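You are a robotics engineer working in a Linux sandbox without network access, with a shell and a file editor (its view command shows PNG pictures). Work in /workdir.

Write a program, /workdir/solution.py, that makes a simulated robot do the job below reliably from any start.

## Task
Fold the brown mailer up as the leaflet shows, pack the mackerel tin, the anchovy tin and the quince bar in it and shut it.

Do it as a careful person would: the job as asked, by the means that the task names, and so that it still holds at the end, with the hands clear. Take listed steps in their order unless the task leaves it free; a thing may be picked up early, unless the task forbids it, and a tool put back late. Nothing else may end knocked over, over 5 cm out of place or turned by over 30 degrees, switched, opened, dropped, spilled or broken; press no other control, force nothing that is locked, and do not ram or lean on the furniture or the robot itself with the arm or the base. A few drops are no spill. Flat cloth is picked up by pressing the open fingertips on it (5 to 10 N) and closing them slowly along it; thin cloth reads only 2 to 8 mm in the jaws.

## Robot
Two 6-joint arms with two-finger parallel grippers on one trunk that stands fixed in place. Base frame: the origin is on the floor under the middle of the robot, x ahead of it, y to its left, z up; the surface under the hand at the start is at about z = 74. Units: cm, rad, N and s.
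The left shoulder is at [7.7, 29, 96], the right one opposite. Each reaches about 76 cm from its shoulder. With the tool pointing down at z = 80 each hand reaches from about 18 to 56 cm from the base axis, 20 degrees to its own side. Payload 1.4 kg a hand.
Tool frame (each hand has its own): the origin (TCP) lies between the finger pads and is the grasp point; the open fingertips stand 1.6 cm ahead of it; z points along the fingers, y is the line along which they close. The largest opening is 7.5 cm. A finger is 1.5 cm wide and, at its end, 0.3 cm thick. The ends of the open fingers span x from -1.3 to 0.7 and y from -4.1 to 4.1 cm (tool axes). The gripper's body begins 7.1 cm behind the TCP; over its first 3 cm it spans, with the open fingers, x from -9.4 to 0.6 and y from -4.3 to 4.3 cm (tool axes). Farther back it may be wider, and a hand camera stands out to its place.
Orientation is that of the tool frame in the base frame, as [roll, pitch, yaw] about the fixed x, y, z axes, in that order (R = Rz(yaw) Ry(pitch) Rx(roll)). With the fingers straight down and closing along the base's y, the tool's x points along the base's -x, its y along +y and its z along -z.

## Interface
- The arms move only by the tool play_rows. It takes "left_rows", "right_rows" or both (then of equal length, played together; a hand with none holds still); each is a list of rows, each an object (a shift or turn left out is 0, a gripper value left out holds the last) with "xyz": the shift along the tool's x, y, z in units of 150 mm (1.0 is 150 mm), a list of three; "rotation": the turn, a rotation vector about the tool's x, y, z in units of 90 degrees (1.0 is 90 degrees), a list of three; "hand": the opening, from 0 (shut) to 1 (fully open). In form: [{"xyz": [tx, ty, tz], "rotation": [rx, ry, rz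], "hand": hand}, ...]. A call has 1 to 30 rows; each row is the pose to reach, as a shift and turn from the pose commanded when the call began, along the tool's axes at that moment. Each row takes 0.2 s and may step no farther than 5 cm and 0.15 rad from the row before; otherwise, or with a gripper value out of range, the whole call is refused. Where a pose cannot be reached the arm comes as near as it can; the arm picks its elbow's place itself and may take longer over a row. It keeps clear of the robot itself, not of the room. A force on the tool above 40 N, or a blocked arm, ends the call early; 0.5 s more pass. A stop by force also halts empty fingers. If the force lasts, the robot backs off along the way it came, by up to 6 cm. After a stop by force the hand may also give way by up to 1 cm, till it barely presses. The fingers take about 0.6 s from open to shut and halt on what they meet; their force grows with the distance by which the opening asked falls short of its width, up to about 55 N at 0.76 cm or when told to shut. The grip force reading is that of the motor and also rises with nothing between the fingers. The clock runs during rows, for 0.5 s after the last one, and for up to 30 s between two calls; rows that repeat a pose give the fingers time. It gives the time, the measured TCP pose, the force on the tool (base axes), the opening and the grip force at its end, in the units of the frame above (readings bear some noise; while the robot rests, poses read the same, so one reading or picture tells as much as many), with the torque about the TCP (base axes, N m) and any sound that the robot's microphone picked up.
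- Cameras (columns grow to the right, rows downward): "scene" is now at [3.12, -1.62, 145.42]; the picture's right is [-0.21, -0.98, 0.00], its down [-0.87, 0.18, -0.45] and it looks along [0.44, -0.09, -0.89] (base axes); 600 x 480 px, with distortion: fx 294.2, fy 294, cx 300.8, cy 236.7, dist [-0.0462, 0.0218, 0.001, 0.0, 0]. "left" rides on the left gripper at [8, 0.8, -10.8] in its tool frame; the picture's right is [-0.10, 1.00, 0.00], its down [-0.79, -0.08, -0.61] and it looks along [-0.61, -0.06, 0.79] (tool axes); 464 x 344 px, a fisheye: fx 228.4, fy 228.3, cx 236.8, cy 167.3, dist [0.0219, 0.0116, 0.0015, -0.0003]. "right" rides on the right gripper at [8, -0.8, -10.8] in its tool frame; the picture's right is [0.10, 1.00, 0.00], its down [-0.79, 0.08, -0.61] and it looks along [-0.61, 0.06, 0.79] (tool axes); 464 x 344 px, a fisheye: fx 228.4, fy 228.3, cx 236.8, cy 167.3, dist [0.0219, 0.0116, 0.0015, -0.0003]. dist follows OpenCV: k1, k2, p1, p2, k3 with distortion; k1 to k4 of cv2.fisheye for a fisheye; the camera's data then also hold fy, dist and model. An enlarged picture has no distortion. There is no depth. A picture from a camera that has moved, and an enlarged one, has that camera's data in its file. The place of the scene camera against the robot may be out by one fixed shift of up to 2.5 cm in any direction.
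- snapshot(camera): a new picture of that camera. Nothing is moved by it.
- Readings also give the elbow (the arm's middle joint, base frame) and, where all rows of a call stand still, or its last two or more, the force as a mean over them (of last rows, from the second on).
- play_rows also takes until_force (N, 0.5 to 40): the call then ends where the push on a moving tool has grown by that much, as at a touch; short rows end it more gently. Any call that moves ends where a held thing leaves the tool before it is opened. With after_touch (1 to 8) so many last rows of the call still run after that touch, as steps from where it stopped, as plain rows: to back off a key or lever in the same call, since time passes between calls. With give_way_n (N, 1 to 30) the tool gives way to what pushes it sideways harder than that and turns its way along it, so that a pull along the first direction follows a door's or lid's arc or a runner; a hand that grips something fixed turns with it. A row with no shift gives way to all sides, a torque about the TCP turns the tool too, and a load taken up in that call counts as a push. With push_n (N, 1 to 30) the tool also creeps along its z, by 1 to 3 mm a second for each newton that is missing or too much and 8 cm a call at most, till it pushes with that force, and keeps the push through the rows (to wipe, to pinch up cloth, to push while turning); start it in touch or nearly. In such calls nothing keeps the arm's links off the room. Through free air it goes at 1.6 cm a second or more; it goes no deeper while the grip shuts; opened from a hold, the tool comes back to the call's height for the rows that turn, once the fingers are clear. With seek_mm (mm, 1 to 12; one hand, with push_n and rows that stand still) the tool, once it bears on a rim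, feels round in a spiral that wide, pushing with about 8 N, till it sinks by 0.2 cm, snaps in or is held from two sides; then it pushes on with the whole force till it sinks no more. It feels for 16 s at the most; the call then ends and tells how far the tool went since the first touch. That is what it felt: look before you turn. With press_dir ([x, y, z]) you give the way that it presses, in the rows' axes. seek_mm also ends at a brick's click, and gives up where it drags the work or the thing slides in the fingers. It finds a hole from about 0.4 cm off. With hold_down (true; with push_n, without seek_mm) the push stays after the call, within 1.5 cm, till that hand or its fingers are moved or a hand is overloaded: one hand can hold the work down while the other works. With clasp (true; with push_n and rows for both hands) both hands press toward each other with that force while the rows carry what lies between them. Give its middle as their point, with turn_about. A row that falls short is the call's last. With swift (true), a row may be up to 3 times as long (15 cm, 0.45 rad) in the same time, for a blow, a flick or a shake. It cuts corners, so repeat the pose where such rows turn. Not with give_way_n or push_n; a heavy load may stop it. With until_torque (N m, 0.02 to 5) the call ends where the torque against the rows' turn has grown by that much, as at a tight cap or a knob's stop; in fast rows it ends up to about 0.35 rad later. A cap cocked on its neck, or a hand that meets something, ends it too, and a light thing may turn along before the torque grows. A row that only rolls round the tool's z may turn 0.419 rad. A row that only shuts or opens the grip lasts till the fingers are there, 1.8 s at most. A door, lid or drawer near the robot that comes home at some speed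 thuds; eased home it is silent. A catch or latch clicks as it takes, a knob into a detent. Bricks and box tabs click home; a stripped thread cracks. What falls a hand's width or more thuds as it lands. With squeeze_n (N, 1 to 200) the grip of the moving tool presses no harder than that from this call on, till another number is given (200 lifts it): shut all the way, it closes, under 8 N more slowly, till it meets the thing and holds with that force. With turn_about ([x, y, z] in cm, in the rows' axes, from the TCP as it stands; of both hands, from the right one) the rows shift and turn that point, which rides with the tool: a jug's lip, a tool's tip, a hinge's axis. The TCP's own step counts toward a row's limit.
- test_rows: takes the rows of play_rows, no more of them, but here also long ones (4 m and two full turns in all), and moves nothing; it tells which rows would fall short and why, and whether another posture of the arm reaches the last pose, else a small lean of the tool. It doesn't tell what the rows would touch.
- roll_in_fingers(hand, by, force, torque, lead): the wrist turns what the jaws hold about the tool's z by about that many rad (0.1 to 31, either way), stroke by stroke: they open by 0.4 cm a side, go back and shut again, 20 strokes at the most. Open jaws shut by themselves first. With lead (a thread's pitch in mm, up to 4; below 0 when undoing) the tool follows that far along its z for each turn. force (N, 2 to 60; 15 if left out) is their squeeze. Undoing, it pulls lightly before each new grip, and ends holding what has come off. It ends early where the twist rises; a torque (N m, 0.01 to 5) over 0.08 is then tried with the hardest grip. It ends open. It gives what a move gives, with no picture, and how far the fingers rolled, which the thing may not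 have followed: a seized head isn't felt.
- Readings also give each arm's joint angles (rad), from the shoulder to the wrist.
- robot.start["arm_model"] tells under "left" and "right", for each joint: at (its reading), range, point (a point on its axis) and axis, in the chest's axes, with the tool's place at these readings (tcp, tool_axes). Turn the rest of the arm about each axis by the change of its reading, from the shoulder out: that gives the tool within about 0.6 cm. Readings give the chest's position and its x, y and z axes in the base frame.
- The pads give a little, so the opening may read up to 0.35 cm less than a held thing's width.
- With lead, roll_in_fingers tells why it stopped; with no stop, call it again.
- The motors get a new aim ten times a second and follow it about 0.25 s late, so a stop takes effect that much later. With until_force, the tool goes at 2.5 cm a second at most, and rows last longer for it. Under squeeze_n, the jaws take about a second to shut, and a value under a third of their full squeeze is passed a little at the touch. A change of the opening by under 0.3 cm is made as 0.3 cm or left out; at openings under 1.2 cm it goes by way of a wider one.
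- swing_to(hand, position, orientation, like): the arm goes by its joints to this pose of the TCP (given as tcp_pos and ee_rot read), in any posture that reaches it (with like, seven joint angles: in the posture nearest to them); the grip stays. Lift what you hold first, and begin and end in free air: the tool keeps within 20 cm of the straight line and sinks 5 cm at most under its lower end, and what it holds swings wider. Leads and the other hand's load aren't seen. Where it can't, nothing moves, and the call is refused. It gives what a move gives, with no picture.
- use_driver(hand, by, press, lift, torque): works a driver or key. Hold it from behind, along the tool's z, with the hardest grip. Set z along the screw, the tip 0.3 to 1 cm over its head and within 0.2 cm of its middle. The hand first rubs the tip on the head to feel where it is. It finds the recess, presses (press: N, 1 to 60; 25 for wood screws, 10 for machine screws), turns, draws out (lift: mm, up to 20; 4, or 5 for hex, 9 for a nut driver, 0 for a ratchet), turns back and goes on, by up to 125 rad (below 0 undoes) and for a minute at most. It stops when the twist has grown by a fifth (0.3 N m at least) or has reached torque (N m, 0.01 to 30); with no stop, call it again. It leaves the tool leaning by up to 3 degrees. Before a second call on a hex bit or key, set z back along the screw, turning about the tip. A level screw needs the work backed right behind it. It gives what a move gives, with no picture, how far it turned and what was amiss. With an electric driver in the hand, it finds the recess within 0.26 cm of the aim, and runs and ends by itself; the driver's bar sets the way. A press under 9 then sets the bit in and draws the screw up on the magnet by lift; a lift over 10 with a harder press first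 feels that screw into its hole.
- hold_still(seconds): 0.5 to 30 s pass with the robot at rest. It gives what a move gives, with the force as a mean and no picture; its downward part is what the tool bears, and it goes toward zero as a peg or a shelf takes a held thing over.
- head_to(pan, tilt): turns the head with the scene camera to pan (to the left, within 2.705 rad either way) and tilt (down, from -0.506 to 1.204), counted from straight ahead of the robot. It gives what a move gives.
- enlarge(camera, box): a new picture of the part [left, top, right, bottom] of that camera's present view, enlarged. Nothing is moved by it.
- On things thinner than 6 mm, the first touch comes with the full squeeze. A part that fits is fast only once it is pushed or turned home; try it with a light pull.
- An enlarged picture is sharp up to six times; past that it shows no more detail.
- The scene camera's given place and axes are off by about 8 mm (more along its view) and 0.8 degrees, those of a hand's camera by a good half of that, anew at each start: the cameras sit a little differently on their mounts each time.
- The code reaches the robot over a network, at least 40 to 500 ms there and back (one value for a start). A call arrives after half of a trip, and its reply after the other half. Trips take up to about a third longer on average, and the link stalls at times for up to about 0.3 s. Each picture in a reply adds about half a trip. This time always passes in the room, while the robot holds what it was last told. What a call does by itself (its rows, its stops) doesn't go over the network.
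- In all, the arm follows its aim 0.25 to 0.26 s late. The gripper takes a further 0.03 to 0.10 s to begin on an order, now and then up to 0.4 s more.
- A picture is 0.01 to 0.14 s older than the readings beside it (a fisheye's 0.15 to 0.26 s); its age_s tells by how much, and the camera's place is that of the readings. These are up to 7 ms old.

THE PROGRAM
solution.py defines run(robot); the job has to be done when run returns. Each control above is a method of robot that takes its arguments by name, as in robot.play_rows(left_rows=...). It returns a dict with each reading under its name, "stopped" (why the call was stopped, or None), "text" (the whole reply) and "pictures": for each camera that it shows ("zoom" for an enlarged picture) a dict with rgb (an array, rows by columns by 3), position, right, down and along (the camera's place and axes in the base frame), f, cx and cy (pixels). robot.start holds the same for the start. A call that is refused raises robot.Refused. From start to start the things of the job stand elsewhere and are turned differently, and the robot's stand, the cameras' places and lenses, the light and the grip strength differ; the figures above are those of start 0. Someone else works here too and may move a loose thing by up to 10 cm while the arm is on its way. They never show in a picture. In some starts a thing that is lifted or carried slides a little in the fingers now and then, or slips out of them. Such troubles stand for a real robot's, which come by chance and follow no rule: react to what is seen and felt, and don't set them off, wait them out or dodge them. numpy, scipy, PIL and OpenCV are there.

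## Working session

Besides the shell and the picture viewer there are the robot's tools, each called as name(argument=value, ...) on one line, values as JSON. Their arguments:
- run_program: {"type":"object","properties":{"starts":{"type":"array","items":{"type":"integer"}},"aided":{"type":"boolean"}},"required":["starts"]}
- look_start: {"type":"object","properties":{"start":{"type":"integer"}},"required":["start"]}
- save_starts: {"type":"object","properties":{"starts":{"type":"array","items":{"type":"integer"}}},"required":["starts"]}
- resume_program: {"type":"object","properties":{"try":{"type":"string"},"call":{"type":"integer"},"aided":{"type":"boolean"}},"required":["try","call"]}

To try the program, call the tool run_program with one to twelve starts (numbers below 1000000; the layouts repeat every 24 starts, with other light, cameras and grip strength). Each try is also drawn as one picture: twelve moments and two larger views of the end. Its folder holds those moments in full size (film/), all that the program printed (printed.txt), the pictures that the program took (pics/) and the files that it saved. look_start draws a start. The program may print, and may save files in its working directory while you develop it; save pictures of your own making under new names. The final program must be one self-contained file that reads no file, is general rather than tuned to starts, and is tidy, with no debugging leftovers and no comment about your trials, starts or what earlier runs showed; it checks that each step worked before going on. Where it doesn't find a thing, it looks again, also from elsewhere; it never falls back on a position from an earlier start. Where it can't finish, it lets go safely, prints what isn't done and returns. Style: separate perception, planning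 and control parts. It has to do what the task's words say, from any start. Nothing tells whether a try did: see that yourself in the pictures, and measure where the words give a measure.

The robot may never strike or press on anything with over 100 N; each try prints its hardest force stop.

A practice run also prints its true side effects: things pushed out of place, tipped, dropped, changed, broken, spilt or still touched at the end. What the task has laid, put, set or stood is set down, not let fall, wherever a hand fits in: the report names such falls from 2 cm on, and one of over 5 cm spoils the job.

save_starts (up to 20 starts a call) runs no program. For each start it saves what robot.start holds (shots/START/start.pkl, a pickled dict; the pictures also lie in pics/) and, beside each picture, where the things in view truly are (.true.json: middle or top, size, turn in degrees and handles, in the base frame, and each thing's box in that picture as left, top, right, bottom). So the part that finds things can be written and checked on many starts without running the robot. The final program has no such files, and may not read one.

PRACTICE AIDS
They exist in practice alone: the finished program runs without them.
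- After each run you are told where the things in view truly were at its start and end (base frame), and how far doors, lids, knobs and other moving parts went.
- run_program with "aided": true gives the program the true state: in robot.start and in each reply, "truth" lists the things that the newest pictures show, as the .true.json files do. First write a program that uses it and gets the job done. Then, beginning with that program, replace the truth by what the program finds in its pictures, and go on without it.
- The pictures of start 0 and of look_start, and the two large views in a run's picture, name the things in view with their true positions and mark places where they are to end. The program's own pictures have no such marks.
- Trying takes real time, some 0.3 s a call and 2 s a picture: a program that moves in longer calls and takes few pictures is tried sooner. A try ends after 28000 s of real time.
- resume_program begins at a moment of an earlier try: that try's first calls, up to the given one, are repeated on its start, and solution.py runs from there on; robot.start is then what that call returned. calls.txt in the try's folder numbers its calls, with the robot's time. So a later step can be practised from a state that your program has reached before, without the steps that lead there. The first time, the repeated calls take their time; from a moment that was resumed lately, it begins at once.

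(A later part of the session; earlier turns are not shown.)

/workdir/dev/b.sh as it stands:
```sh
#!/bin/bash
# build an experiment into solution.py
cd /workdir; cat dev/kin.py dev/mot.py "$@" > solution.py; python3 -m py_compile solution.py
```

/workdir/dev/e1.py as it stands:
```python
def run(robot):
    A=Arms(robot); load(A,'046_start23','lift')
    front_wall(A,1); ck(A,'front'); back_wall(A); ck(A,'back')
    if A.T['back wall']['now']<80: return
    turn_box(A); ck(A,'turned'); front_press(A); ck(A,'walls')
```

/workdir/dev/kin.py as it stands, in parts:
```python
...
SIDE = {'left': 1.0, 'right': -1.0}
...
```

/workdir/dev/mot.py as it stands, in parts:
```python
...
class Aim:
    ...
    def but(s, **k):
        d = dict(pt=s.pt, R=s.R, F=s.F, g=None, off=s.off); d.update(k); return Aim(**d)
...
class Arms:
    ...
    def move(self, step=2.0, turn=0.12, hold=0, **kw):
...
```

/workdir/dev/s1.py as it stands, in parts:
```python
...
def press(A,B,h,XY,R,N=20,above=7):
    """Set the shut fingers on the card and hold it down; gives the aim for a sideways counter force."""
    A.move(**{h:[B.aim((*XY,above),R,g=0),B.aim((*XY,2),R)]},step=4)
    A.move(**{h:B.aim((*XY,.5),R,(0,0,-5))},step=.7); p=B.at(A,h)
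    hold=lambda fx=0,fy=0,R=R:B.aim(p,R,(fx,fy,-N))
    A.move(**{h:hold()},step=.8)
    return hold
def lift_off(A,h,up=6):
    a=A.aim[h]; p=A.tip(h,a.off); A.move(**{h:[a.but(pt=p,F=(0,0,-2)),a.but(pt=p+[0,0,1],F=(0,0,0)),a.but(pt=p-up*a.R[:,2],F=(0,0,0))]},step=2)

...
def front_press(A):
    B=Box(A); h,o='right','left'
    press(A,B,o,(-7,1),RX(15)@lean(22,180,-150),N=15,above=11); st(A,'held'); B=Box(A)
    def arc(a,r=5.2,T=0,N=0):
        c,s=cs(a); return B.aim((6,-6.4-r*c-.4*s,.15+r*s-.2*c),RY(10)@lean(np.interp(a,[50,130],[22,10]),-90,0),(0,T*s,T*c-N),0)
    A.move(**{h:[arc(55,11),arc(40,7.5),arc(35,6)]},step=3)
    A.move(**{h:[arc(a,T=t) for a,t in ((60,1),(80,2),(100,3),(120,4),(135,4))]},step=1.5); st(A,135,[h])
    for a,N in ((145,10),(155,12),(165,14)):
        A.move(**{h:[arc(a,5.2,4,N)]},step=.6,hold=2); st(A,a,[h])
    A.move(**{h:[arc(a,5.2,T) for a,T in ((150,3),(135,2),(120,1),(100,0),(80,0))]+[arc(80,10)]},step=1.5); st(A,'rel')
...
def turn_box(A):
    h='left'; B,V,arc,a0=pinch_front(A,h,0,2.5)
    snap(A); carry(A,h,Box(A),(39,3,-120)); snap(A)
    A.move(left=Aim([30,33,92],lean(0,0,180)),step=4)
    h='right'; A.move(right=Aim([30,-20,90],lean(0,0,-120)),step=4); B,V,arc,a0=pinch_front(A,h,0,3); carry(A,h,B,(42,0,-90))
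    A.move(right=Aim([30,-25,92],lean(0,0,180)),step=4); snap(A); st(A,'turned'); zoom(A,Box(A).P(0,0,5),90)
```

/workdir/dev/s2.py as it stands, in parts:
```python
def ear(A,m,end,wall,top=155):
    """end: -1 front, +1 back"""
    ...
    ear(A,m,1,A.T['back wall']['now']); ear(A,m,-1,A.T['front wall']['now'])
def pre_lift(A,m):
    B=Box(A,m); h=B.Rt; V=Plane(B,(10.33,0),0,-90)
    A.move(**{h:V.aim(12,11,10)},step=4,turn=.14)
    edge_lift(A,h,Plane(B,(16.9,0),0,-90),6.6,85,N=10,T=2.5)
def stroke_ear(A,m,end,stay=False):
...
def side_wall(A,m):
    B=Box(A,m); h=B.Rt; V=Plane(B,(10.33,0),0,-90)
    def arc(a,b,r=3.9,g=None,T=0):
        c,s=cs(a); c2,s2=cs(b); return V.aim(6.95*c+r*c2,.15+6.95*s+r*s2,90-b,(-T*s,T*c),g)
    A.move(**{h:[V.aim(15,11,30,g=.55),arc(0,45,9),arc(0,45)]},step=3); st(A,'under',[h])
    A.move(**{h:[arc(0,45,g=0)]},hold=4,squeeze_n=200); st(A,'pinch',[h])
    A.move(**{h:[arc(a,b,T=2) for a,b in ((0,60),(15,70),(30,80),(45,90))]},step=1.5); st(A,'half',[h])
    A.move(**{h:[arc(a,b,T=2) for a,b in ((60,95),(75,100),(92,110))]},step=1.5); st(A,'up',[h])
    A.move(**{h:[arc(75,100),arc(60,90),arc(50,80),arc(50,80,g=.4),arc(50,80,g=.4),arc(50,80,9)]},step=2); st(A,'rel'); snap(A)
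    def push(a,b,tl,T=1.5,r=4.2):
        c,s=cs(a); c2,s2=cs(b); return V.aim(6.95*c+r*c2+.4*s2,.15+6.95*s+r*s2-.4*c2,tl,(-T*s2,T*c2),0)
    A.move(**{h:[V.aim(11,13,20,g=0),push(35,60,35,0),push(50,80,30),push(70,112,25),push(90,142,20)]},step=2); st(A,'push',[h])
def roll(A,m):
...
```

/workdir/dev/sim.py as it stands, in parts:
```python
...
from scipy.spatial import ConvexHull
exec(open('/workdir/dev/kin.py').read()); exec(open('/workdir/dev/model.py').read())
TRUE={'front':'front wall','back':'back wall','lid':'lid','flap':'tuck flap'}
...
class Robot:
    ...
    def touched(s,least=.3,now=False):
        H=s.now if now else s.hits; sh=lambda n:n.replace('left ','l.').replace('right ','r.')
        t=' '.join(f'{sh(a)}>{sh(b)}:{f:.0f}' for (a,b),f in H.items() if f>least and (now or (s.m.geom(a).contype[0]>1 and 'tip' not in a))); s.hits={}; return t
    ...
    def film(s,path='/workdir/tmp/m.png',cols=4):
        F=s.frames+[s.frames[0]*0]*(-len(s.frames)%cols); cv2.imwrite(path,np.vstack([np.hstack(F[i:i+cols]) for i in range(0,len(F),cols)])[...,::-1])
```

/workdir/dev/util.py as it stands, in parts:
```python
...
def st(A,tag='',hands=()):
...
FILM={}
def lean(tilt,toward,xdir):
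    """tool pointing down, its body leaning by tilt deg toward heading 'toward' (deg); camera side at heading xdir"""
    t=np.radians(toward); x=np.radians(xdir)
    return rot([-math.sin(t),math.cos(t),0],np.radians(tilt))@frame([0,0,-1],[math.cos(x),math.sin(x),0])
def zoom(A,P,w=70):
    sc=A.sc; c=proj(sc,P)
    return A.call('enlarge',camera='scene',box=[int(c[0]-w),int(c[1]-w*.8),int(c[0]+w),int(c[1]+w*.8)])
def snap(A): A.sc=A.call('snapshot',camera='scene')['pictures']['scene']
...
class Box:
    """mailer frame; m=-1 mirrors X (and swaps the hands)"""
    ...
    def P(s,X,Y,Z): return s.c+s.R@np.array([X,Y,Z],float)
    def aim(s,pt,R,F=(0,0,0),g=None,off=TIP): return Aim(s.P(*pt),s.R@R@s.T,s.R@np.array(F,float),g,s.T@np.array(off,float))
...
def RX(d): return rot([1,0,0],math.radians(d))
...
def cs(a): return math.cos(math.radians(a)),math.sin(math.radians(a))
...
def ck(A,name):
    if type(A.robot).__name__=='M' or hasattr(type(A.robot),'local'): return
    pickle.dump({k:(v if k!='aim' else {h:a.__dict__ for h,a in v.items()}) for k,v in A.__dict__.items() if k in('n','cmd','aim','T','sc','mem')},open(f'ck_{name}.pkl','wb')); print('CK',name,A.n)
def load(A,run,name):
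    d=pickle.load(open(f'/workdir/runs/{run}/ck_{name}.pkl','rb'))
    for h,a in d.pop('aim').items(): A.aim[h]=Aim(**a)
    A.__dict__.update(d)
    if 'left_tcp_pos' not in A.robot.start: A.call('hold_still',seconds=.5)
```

View /workdir/tmp/m.png

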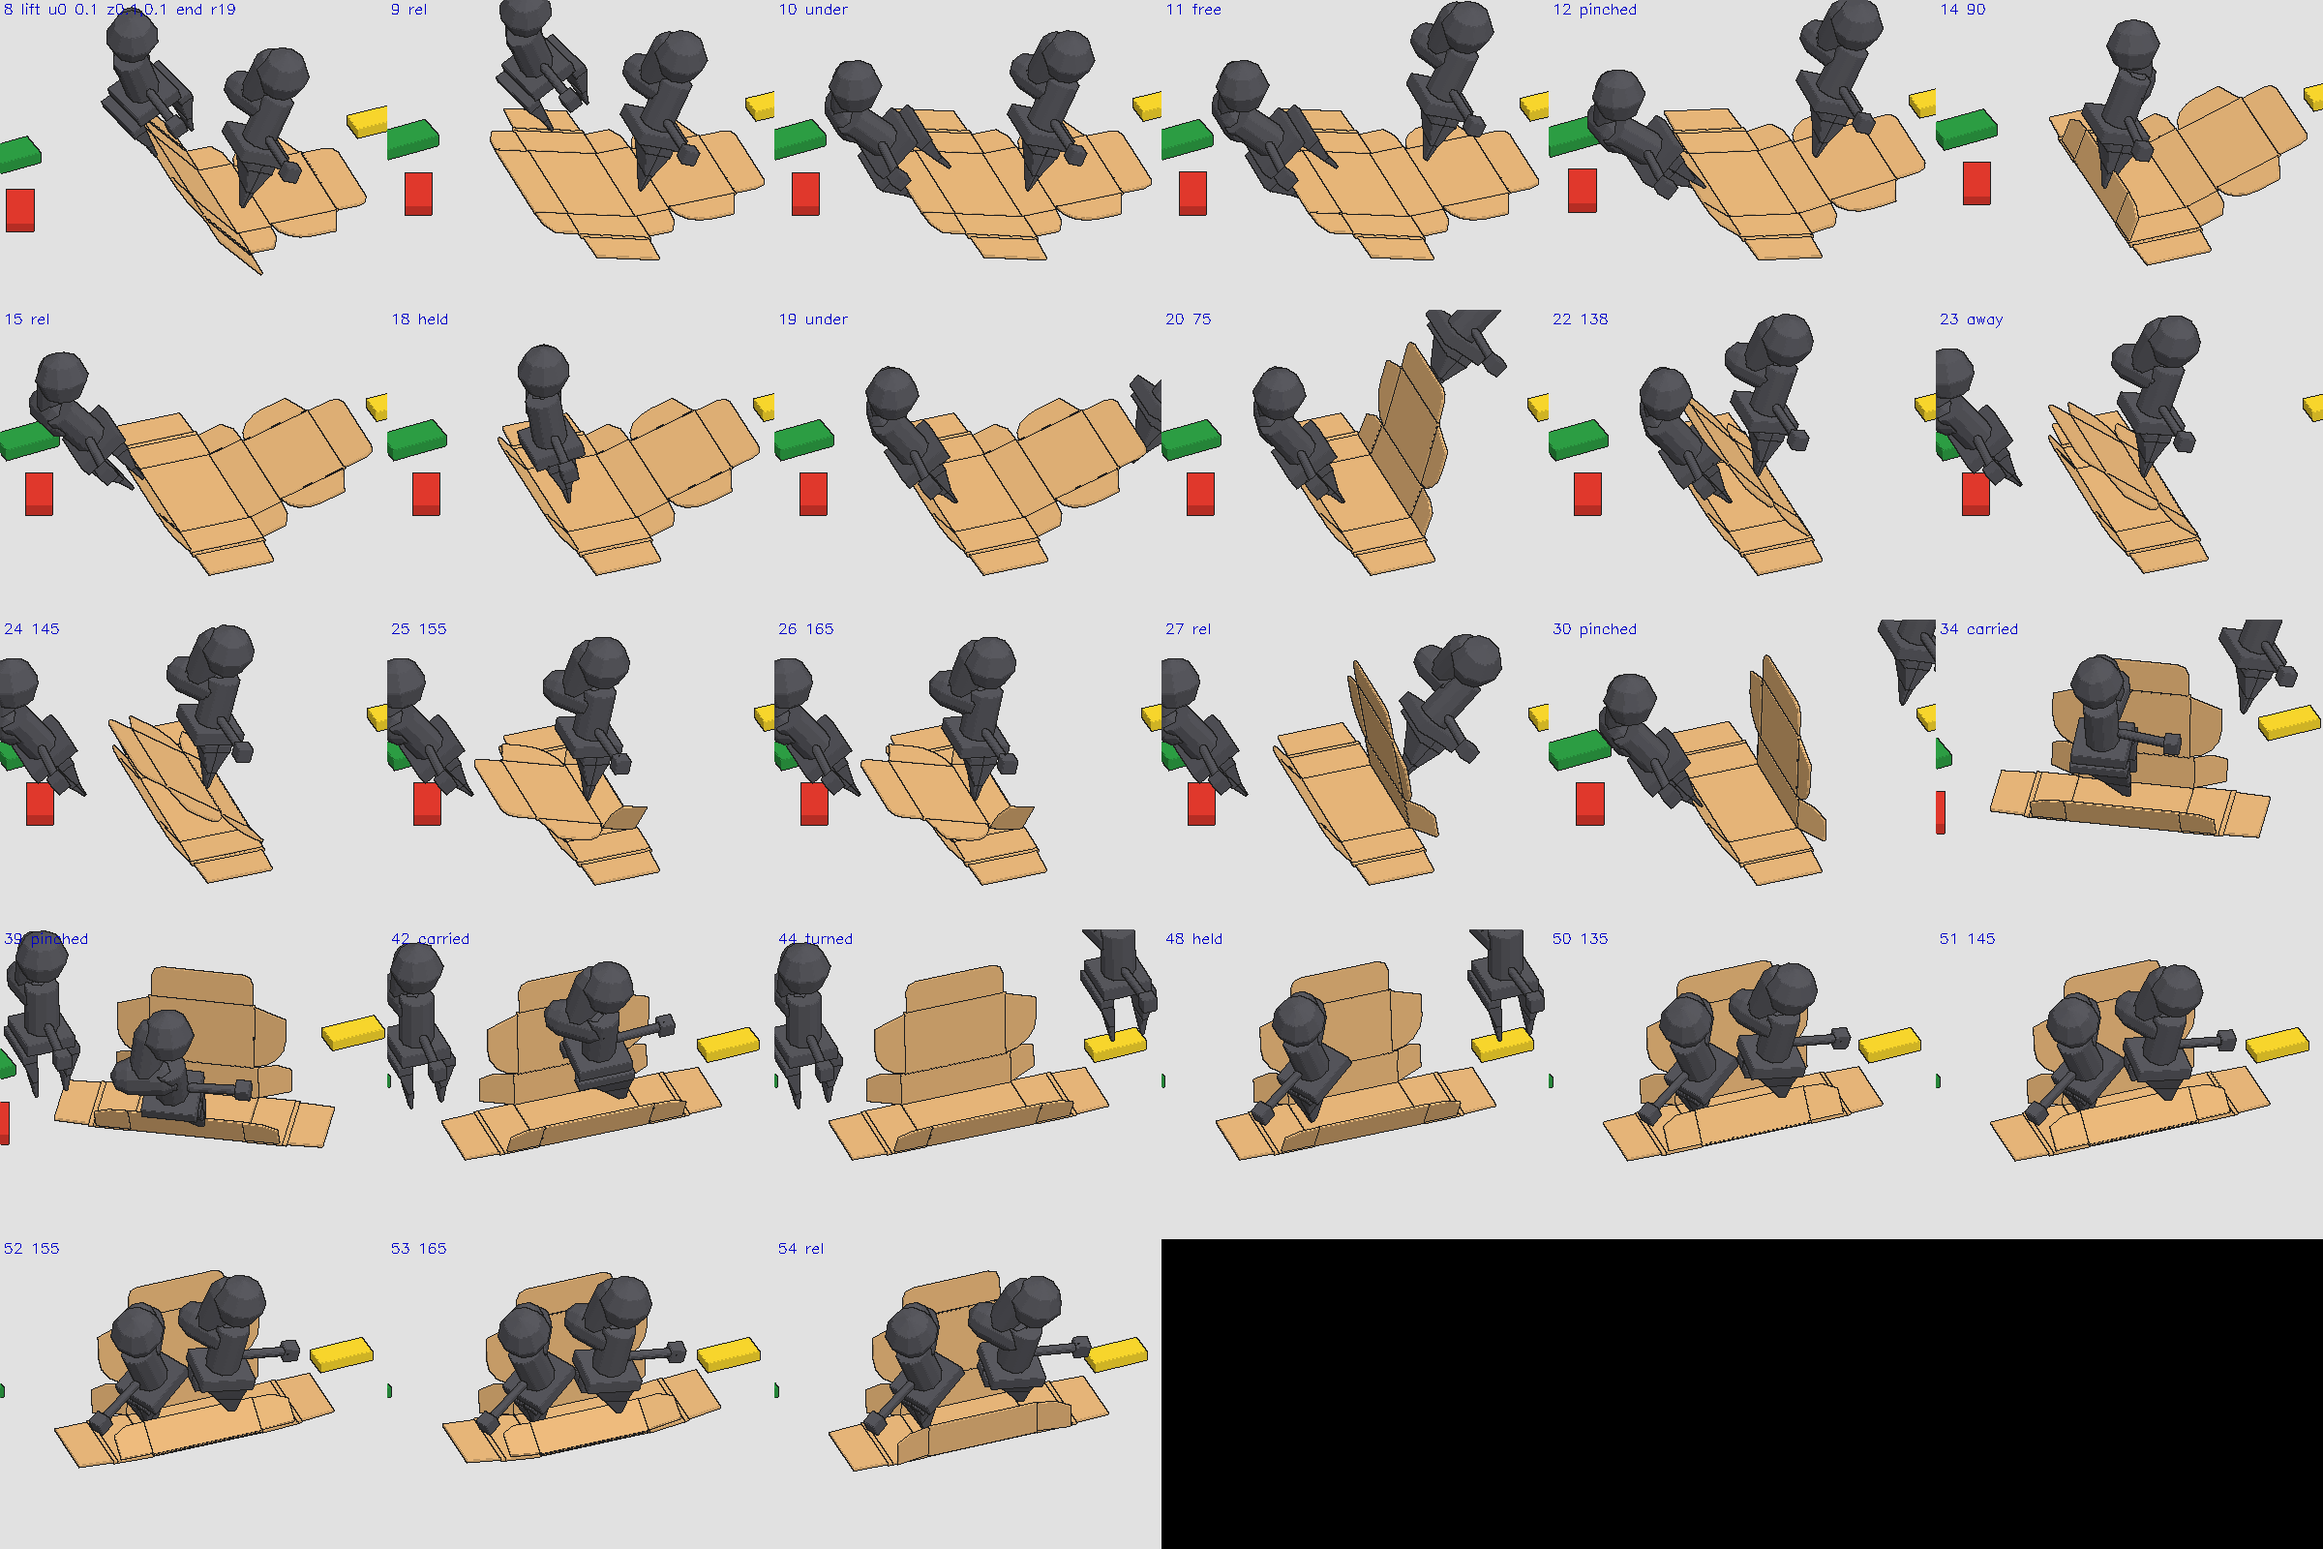

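```bash
cd /workdir
python3 - <<'E'
s=open('/workdir/dev/s1.py').read()
s=s.replace("(-7,1),RX(15)@lean(22,180,-150)","(-7,2.5),RX(10)@lean(22,180,-165)")
open('/workdir/dev/s1.py','w').write(s)
s=open('/workdir/dev/s2.py').read()
b=s.index('def pre_lift')
s='''def ear(A,m,end,top=175):
    B=Box(A,m); h=B.Rt
    def f(e,z=2.6,r=4.2,T=0,g=0):
        c,s=cs(e); d=np.array([c,-end*s,0]); out=np.array([s,end*c,0])
        p=np.array([10,6.6*end,z])+r*d+.5*out; I=lambda *v:np.interp(e,[0,45,110,170],v)
        R=lean(I(35,35,27,27),I(0,-15,-65,-90),I(260,240,215,205)) if end>0 else lean(I(15,15,10,10),I(0,0,40,80),I(250,250,250,215))
        return B.aim(p,R,-T*out,g)
    a=f(-55); A.move(**{h:[f(0,12,9),a.but(pt=a.pt-7*a.R[:,2],g=0),a]},step=3,turn=.14); st(A,'behind')
    A.move(**{h:[f(e,T=1.5) for e in np.linspace(-25,top,11)]},step=2); st(A,'ear',[h])
    A.move(**{h:[f(e) for e in (150,125,100,75)]+[f(60,8,7)]},step=2.5); st(A,'rel')
def ears(A,m):
    B=Box(A,m); o=B.L
    hold=press(A,B,o,(-4.5,-1.5),RX(20)@lean(15,180,-100),N=15,above=11); snap(A); st(A,'held')
    ear(A,m,1); ear(A,m,-1)
def square_up(A,m):
    B=Box(A,m); h=B.Rt; R=lean(45,0,-60); f=lambda X,Y,z,F=0:B.aim((X,Y,z),R,(0,F,0),0)
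    A.move(**{h:[f(19,0,14),f(19,13,14),f(12,13,13),f(12,6,13,-1)]},step=2.5); st(A,'back',[h])
    A.move(**{h:[f(12,9,13),f(19,9,14),f(17,-4,12)]},step=2.5); st(A,'rel'); R=lean(10,-70,-20)
    A.move(**{h:[f(7,-10.5,10),f(7,-10.5,4.5),f(7,-6.5,4.5,1.5)]},step=2.5); st(A,'front',[h])
    A.move(**{h:[f(7,-9,4.5),f(9,-9,11)]},step=2.5); st(A,'rel')
'''+s[b:]
open('/workdir/dev/s2.py','w').write(s)
E
dev/b.sh dev/util.py dev/s1.py dev/s2.py dev/e1.py
cat > tmp/t1.py <<'E'
import sys,time; sys.path[:0]=['/workdir','/workdir/dev']
import sim; from solution import *
b={'front':(150,85),'back':(150,83)}; b.update({f'{s} {e} ear':(-33,-15) for s in SIDE for e in('front','back')})
r=sim.Robot(23,(42,0,-90),b,err=0); A=Arms(r); FILM.update(az=220,scale=7,size=(330,280)); t=time.time()
try: snap(A); ears(A,1); square_up(A,1); pre_lift(A,1); side_wall(A,1); roll(A,1)
except Exception as e: print(repr(e))
r.film(cols=6)
E
python3 tmp/t1.py 2>&1 | cut -c1-200
```

```text
5 held box 42.0,-0.0,74.1 -90 t0 F=85 B=80 lfe=-13 lbe=-13 rfe=-13 rbe=-13   
6 behind B=77   
7 ear B=71 rbe=164  |r 6.5,5.9,2.8 F -0.9,1.6,-1.4  r.mid-1>r.back ear:1
8 rel B=74 rbe=90   
9 behind rfe=-7   
10 ear box 42.7,0.8,74.1 -85 t0 F=98 B=75 rfe=-5  |r 7.1,-8.9,3.5 F -2.9,0.6,-4.5  l.mid-1>front:8 r.mid1>r.front ear:6
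11 rel box 43.2,1.0,74.1 -80 t0 F=89 rfe=-7   l.mid-1>front:11 r.mid1>r.front ear:8
  !reach right [ 50.9 -18.1  89.1] [ 0.05  1.17  0.5   1.59  0.79 -0.69]
  !reach right [ 53.  -17.7  89.1] None
  !reach right [ 55.1 -17.3  89.1] None
  !reach right [ 57.3 -17.   89.1] None
  !reach right [ 59.4 -16.6  89.1] None
  !reach right [ 59.  -14.3  88.8] None
  !reach right [ 58.6 -12.   88.5] None
  !reach right [58.2 -9.7 88.1] None
  !reach right [ 56.5 -10.   88.1] None
  !reach right [ 54.8 -10.3  88.1] None
  !reach right [ 53.  -10.6  88.1] None
  # 12 right hand out of reach row 11 [ 50.9 -18.1  89.1] [ 0.05  1.17  0.5   1.59  0.79 -0.69]
RuntimeError('None')
```

```bash
cd /workdir; sed -i 's/I(250,250,250,215)/I(195,215,250,215)/' dev/s2.py; sed -i 's/square_up(A,1)/stroke_ear(A,1,1); stroke_ear(A,1,-1)/' tmp/t1.py; dev/b.sh dev/util.py dev/s1.py dev/s2.py dev/e1.py; python3 tmp/t1.py 2>&1 | cut -c1-200 | tail -n +5
```

```text
9 behind   
10 ear F=76 B=72 rfe=172  |r 6.2,-5.9,2.5 F -0.8,-1.0,-1.2  
11 rel rfe=94   
13 on rbe=92  |r 10.7,2.2,6.8 F -0.6,0.9,-3.6 w5.34  
14 down B=92  |r 10.7,1.3,5.9 F -1.6,-0.3,-6.5 w2.87  
15 up B=86 rbe=90   
17 on F=80 B=82 rfe=96  |r 10.9,-1.5,6.6 F -1.4,-0.1,-3.6 w4.85  
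18 down F=92 B=80 rfe=98  |r 10.8,-1.1,5.9 F -1.4,1.2,-6.4 w2.87  
19 up F=89 rfe=95   
24 lift u0 0.0 z0.1,0.1 end r6.7 a34/85 box 41.8,0.6,74.2 -90 t0 B=73 ro=7 rt=10 ri=9  |r 22.9,-0.1,3.8 F -10.5,-1.5,-0.3  
25 rel ro=-0 rt=8 ri=-0   
26 under F=87  |r 20.1,0.3,3.2 F -0.6,0.4,-0.0 w4.09  
27 pinch  |r 20.1,0.3,3.2 F -0.6,0.4,-0.0  
28 half  |r 14.2,-0.0,9.5 F 0.5,-0.2,-0.2  
  !reach right [42.  -6.3 86.1] [0.62 1.09 0.67 1.55 1.83 0.64]
  # 29 right hand out of reach row 6 [42.  -6.3 86.1] [0.62 1.09 0.67 1.55 1.83 0.64]
RuntimeError('None')
```

```bash
cd /workdir; sed -i 's/6.6,85,N=10,T=2.5/6.6,85,N=9,T=2.8/; s/((60,95),(75,100),(92,110))/((60,90),(75,92),(92,95))/; s/arc(75,100),arc(60,90)/arc(75,90),arc(60,85)/' dev/s2.py
cat > dev/e1.py <<'E'
def run(robot):
    A=Arms(robot); load(A,'061_start23','back')
    turn_box(A); ck(A,'turned'); front_press(A); lift_off(A,'left',5); ck(A,'walls')
    ears(A,1); ck(A,'ears'); stroke_ear(A,1,1); stroke_ear(A,1,-1); ck(A,'str'); pre_lift(A,1); ck(A,'pre')
    if A.T['right inner wall']['now']<25: return
    side_wall(A,1); ck(A,'side'); roll(A,1); ck(A,'roll'); zoom(A,Box(A).P(8,-3,4),40)
E
dev/b.sh dev/util.py dev/s1.py dev/s2.py dev/e1.py; sed -i "s/^r=sim/b['right inner']=(77,38)\nr=sim/; s/pre_lift(A,1); //" tmp/t1.py; python3 tmp/t1.py 2>&1 | cut -c1-200 | tail -n +14
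```

```text
20 under B=76  |r 20.2,0.3,3.2 F -0.6,0.4,-0.1 w4.09  
21 pinch ri=43  |r 20.1,0.3,3.1 F -0.5,0.1,-0.3 w0.25  
22 half box 41.6,0.4,74.2 -90 t0 F=84 rfe=87 rbe=83 ro=48 ri=39  |r 15.0,0.3,9.1 F -0.6,-0.3,1.2 w0.04  
23 up box 41.8,1.2,74.2 -90 t0 rbe=87 ro=79 rt=-2 ri=19  |r 11.3,0.3,11.1 F -2.9,-0.8,-0.4 w0.05  
24 rel ro=40 rt=0 ri=36   
26 push ro=78 rt=4 ri=58  |r 8.2,-0.3,10.1 F -0.8,-0.1,-1.7  
27 90 rfe=90 rbe=90 ro=88 rt=7 ri=85  |r 5.1,-0.2,7.5 F 0.5,-0.0,-3.5 w6.48  
28 120 ro=87 rt=19 ri=95  |r 5.4,-0.2,5.6 F 0.8,1.0,-5.5 w5.58  
29 150 rbe=92 ro=90 rt=34  |r 6.8,-0.1,4.9 F -0.1,3.2,-10.6 w3.61  
30 180 B=78 rbe=89 rt=40  |r 8.5,-0.1,4.9 F -1.6,5.0,-13.6 w2.97  
31 180 rt=42  |r 8.8,-0.1,4.9 F -1.5,4.8,-13.6 w2.84  
32 rel ro=52 rt=19 ri=51   
```

resume_program(try="061_start23", call=49, aided=true)

```text
start 23: the program crashed; ended at 184 s after 32 calls; force stops 0; side effects: prize box is still touched; picture: runs/062_start23/film.png
truly, at the start (base frame, cm): brown mailer middle [43.9, 2.1, 74.1], turned 170.0 degrees; mackerel tin middle [63.2, 33.2, 75.0], turned 96.0 degrees; brown mailer inside top [43.8, 1.7, 74.3], turned 170.0 degrees; anchovy tin middle [47.4, 36.6, 74.9], turned -20.0 degrees; quince bar middle [51.7, -30.6, 74.9], turned 93.0 degrees; brown mailer right back ear middle [29.5, -4.8, 74.1], turned to 0.0 degrees (shut 90.0, open 0.0); brown mailer right lid wing middle [29.1, -14.6, 74.1], turned to 0.0 degrees (shut 90.0, open 0.0); brown mailer right front ear middle [32.9, 13.7, 74.1], turned to -0.0 degrees (shut 90.0, open 0.0); brown mailer back wall middle [42.2, -7.3, 74.1], turned to -0.0 degrees (shut 90.0, open 0.0); brown mailer lid middle [40.5, -16.5, 74.1], turned to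 0.0 degrees (shut 90.0, open 0.0); brown mailer right outer wall middle [30.6, 4.5, 74.1], turned to -0.0 degrees (shut 90.0, open 0.0); brown mailer right wall top middle [27.2, 5.2, 74.1], turned to 0.0 degrees (shut 90.0, open 0.0); brown mailer right inner wall middle [23.8, 5.8, 74.1], turned to 0.0 degrees (shut 90.0, open 0.0); brown mailer front wall middle [45.6, 11.5, 74.1], turned to 0.0 degrees (shut 90.0, open 0.0); brown mailer tuck flap middle [38.8, -25.4, 74.1], turned to -0.0 degrees (shut 90.0, open 0.0); brown mailer left lid wing middle [51.8, -18.7, 74.1], turned to 0.0 degrees (shut 90.0, open 0.0)
truly, at the end (base frame, cm): brown mailer middle [45.1, -0.4, 74.1], turned -80.0 degrees; mackerel tin middle [63.2, 33.2, 75.0], turned 96.0 degrees; brown mailer inside top [45.5, -0.4, 74.3], turned -80.0 degrees; anchovy tin middle [47.4, 36.6, 74.9], turned -20.0 degrees; quince bar middle [51.7, -30.6, 74.9], turned 93.0 degrees; brown mailer right lid wing middle [56.0, -10.2, 86.6], turned to 0.1 degrees (shut 90.0, open 0.0); brown mailer front wall middle [37.0, -1.9, 76.7], turned to 53.6 degrees (shut 90.0, open 0.0); brown mailer left outer wall middle [42.7, 12.8, 74.2], turned to 0.0 degrees (shut 90.0, open 0.0); brown mailer left front ear middle [34.8, 10.8, 76.6], turned to 0.2 degrees (shut 90.0, open 0.0); brown mailer back wall middle [52.0, 0.8, 77.3], turned to 78.4 degrees (shut 90.0, open 0.0); brown mailer left wall top middle [42.1, 16.3, 74.2], turned to 0.5 degrees (shut 90.0, open 0.0); brown mailer right back ear middle [55.1, -11.6, 76.9], turned to -16.6 degrees (shut 90.0, open 0.0); brown mailer left back ear middle [50.5, 13.5, 76.9], turned to -16.6 degrees (shut 90.0, open 0.0); brown mailer right wall top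 middle [48.2, -17.2, 74.2], turned to -0.0 degrees (shut 90.0, open 0.0); brown mailer right inner wall middle [48.8, -20.5, 74.2], turned to 0.0 degrees (shut 90.0, open 0.0); brown mailer right outer wall middle [47.5, -13.7, 74.2], turned to 0.0 degrees (shut 90.0, open 0.0)
truly, parts that move: brown mailer right back ear turns from 90 (shut) to 0 (open) degrees: 0 at the start, -32.9 to 0.6 on the way, -16.6 at the end; brown mailer right lid wing turns from 90 (shut) to 0 (open) degrees: 0 at the start, 0 to 0.1 on the way, 0.1 at the end; brown mailer right front ear turns from 90 (shut) to 0 (open) degrees: -0 at the start, -0 to -0 on the way, 0 at the end; brown mailer back wall turns from 90 (shut) to 0 (open) degrees: -0 at the start, -0 to 150.2 on the way, 78.4 at the end; brown mailer lid turns from 90 (shut) to 0 (open) degrees: 0 at the start, -3.8 to 10.3 on the way, -0.5 at the end; brown mailer right outer wall turns from 90 (shut) to 0 (open) degrees: -0 at the start, -0 to 1.2 on the way, 0 at the end; brown mailer right wall top turns from 90 (shut) to 0 (open) degrees: 0 at the start, -0.1 to 0 on the way, -0 at the end; brown mailer right inner wall turns from 90 (shut) to 0 (open) degrees: 0 at the start, 0 to 0 on the way, 0 at the end
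51 pinched box 38.6,13.3,74.2 172 t1 F=49 B=86 lbe=-17 rbe=-17  |l 2.2,-9.1,3.7 F -0.2,0.8,-1.7 w0.26
55 carried box 39.4,2.1,74.1 -121 t0 B=82 lo=2 
60 pinched  |r 2.7,-9.1,3.8 F 0.2,0.8,-1.8 w0.26
63 carried box 42.8,-0.1,74.2 -92 t0 B=79 lo=0 
65 turned 
CK turned 66
69 held 
71 135 box 44.7,-0.4,74.1 -82 t0 F=96  |r 5.1,-6.1,4.0 F 0.2,2.9,-3.9
72 145  |r 5.6,-7.6,1.0 F 0.9,1.6,-4.8
73 155  |r 5.8,-8.1,0.1 F 1.0,1.6,-8.0
74 165  |r 5.8,-8.2,0.0 F 1.0,2.4,-15.1
75 rel box 45.1,-0.4,74.1 -80 t0 F=54 
CK walls 76
80 held 
  !reach right [ 52.3 -16.8  87.1] None
  !reach right [ 53.9 -17.8  87.2] None
  !reach right [ 55.6 -18.8  87.3] None
  !reach right [ 56.9 -17.   85.5] None
  !reach right [ 58.2 -15.3  83.6] None
  !reach right [ 58.  -14.   81.7] None
  !reach right [ 57.7 -12.6  79.8] None
  !reach right [ 57.5 -11.3  77.9] None
  # 81 right hand out of reach, approached as far as the arm can: row 11 (row 11: joint 4 at its end (1 is at the shoulder); short by 0.8 cm and 0.052 rad)
Traceback (most recent call last):
  File "solution.py", line 438, in run
    ears(A,1); ck(A,'ears'); stroke_ear(A,1,1); stroke_ear(A,1,-1); ck(A,'str'); pre_lift(A,1); ck(A,'pre')
    ~~~~^^^^^
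  File "solution.py", line 393, in ears
    ear(A,m,1); ear(A,m,-1)
    ~~~^^^^^^^
  File "solution.py", line 387, in ear
    a=f(-55); A.move(**{h:[f(0,12,9),a.but(pt=a.pt-7*a.R[:,2],g=0),a]},step=3,turn=.14); st(A,'behind')
              ~~~~~~^^^^^^^^^^^^^^^^^^^^^^^^^^^^^^^^^^^^^^^^^^^^^^^^^^^^^^^^^^^^^^^^^^^
  File "solution.py", line 184, in move
    if 'out of reach' in r['text'] or r['stopped']: raise RuntimeError(str(r['stopped']))
                                                    ^^^^^^^^^^^^^^^^^^^^^^^^^^^^^^^^^^^^^
RuntimeError: None
```

```bash
cd /workdir; ls; wc -l dev/*.py
```

```text
__pycache__
dev
pics
runs
shots
solution.py
start0
tmp
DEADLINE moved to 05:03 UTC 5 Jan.
run040 edge-lift battery: OPEN gripper lower pad, lean 8..14 with skew (side 7, yaw 10, either sign) 16/16; closed tip unreliable.
run043: WORKS: edge_lift (open, N=8, tool barely rotating) to 54deg -> B rest 9; pinch front wall at lean 45 (grip reads 0.26 vs 0 empty), wrist-fold to 133 -> rest 67. Blank then tips onto lid side (base tilted 14). dev/s1.py has the steps; ck()/load() checkpoints in util.py; dev/mock.py x y yaw = offline reach check.
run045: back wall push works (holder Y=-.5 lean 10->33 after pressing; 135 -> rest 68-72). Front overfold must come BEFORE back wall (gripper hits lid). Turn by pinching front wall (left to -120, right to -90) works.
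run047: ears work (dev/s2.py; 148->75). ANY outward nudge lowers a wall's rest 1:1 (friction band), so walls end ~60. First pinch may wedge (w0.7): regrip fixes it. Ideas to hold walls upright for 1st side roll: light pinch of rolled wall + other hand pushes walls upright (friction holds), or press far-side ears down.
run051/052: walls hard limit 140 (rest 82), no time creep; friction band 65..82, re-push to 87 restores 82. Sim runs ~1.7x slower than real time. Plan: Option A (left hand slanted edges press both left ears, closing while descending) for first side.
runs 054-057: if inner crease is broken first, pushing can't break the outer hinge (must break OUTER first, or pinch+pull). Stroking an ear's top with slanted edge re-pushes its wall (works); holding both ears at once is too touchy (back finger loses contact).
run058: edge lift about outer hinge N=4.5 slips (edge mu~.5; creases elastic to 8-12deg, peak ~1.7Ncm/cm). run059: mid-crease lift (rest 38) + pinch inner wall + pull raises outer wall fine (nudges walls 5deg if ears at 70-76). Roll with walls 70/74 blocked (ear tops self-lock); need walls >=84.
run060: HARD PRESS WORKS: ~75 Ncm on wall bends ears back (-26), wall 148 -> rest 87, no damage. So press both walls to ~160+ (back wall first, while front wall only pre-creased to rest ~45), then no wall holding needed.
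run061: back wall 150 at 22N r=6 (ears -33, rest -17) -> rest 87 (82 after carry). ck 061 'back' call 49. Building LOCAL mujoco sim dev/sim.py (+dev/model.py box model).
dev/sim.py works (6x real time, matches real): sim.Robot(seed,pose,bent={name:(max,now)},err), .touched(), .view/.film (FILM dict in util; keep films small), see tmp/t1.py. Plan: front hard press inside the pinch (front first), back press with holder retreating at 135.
    6 dev/e1.py
    2 dev/e2.py
   19 dev/e3.py
   28 dev/e4.py
   13 dev/e5.py
  105 dev/kin.py
   36 dev/mock.py
   23 dev/model.py
   12 dev/mont.py
   81 dev/mot.py
  128 dev/s1.py
   55 dev/s2.py
  176 dev/sim.py
   65 dev/util.py
  749 total
```

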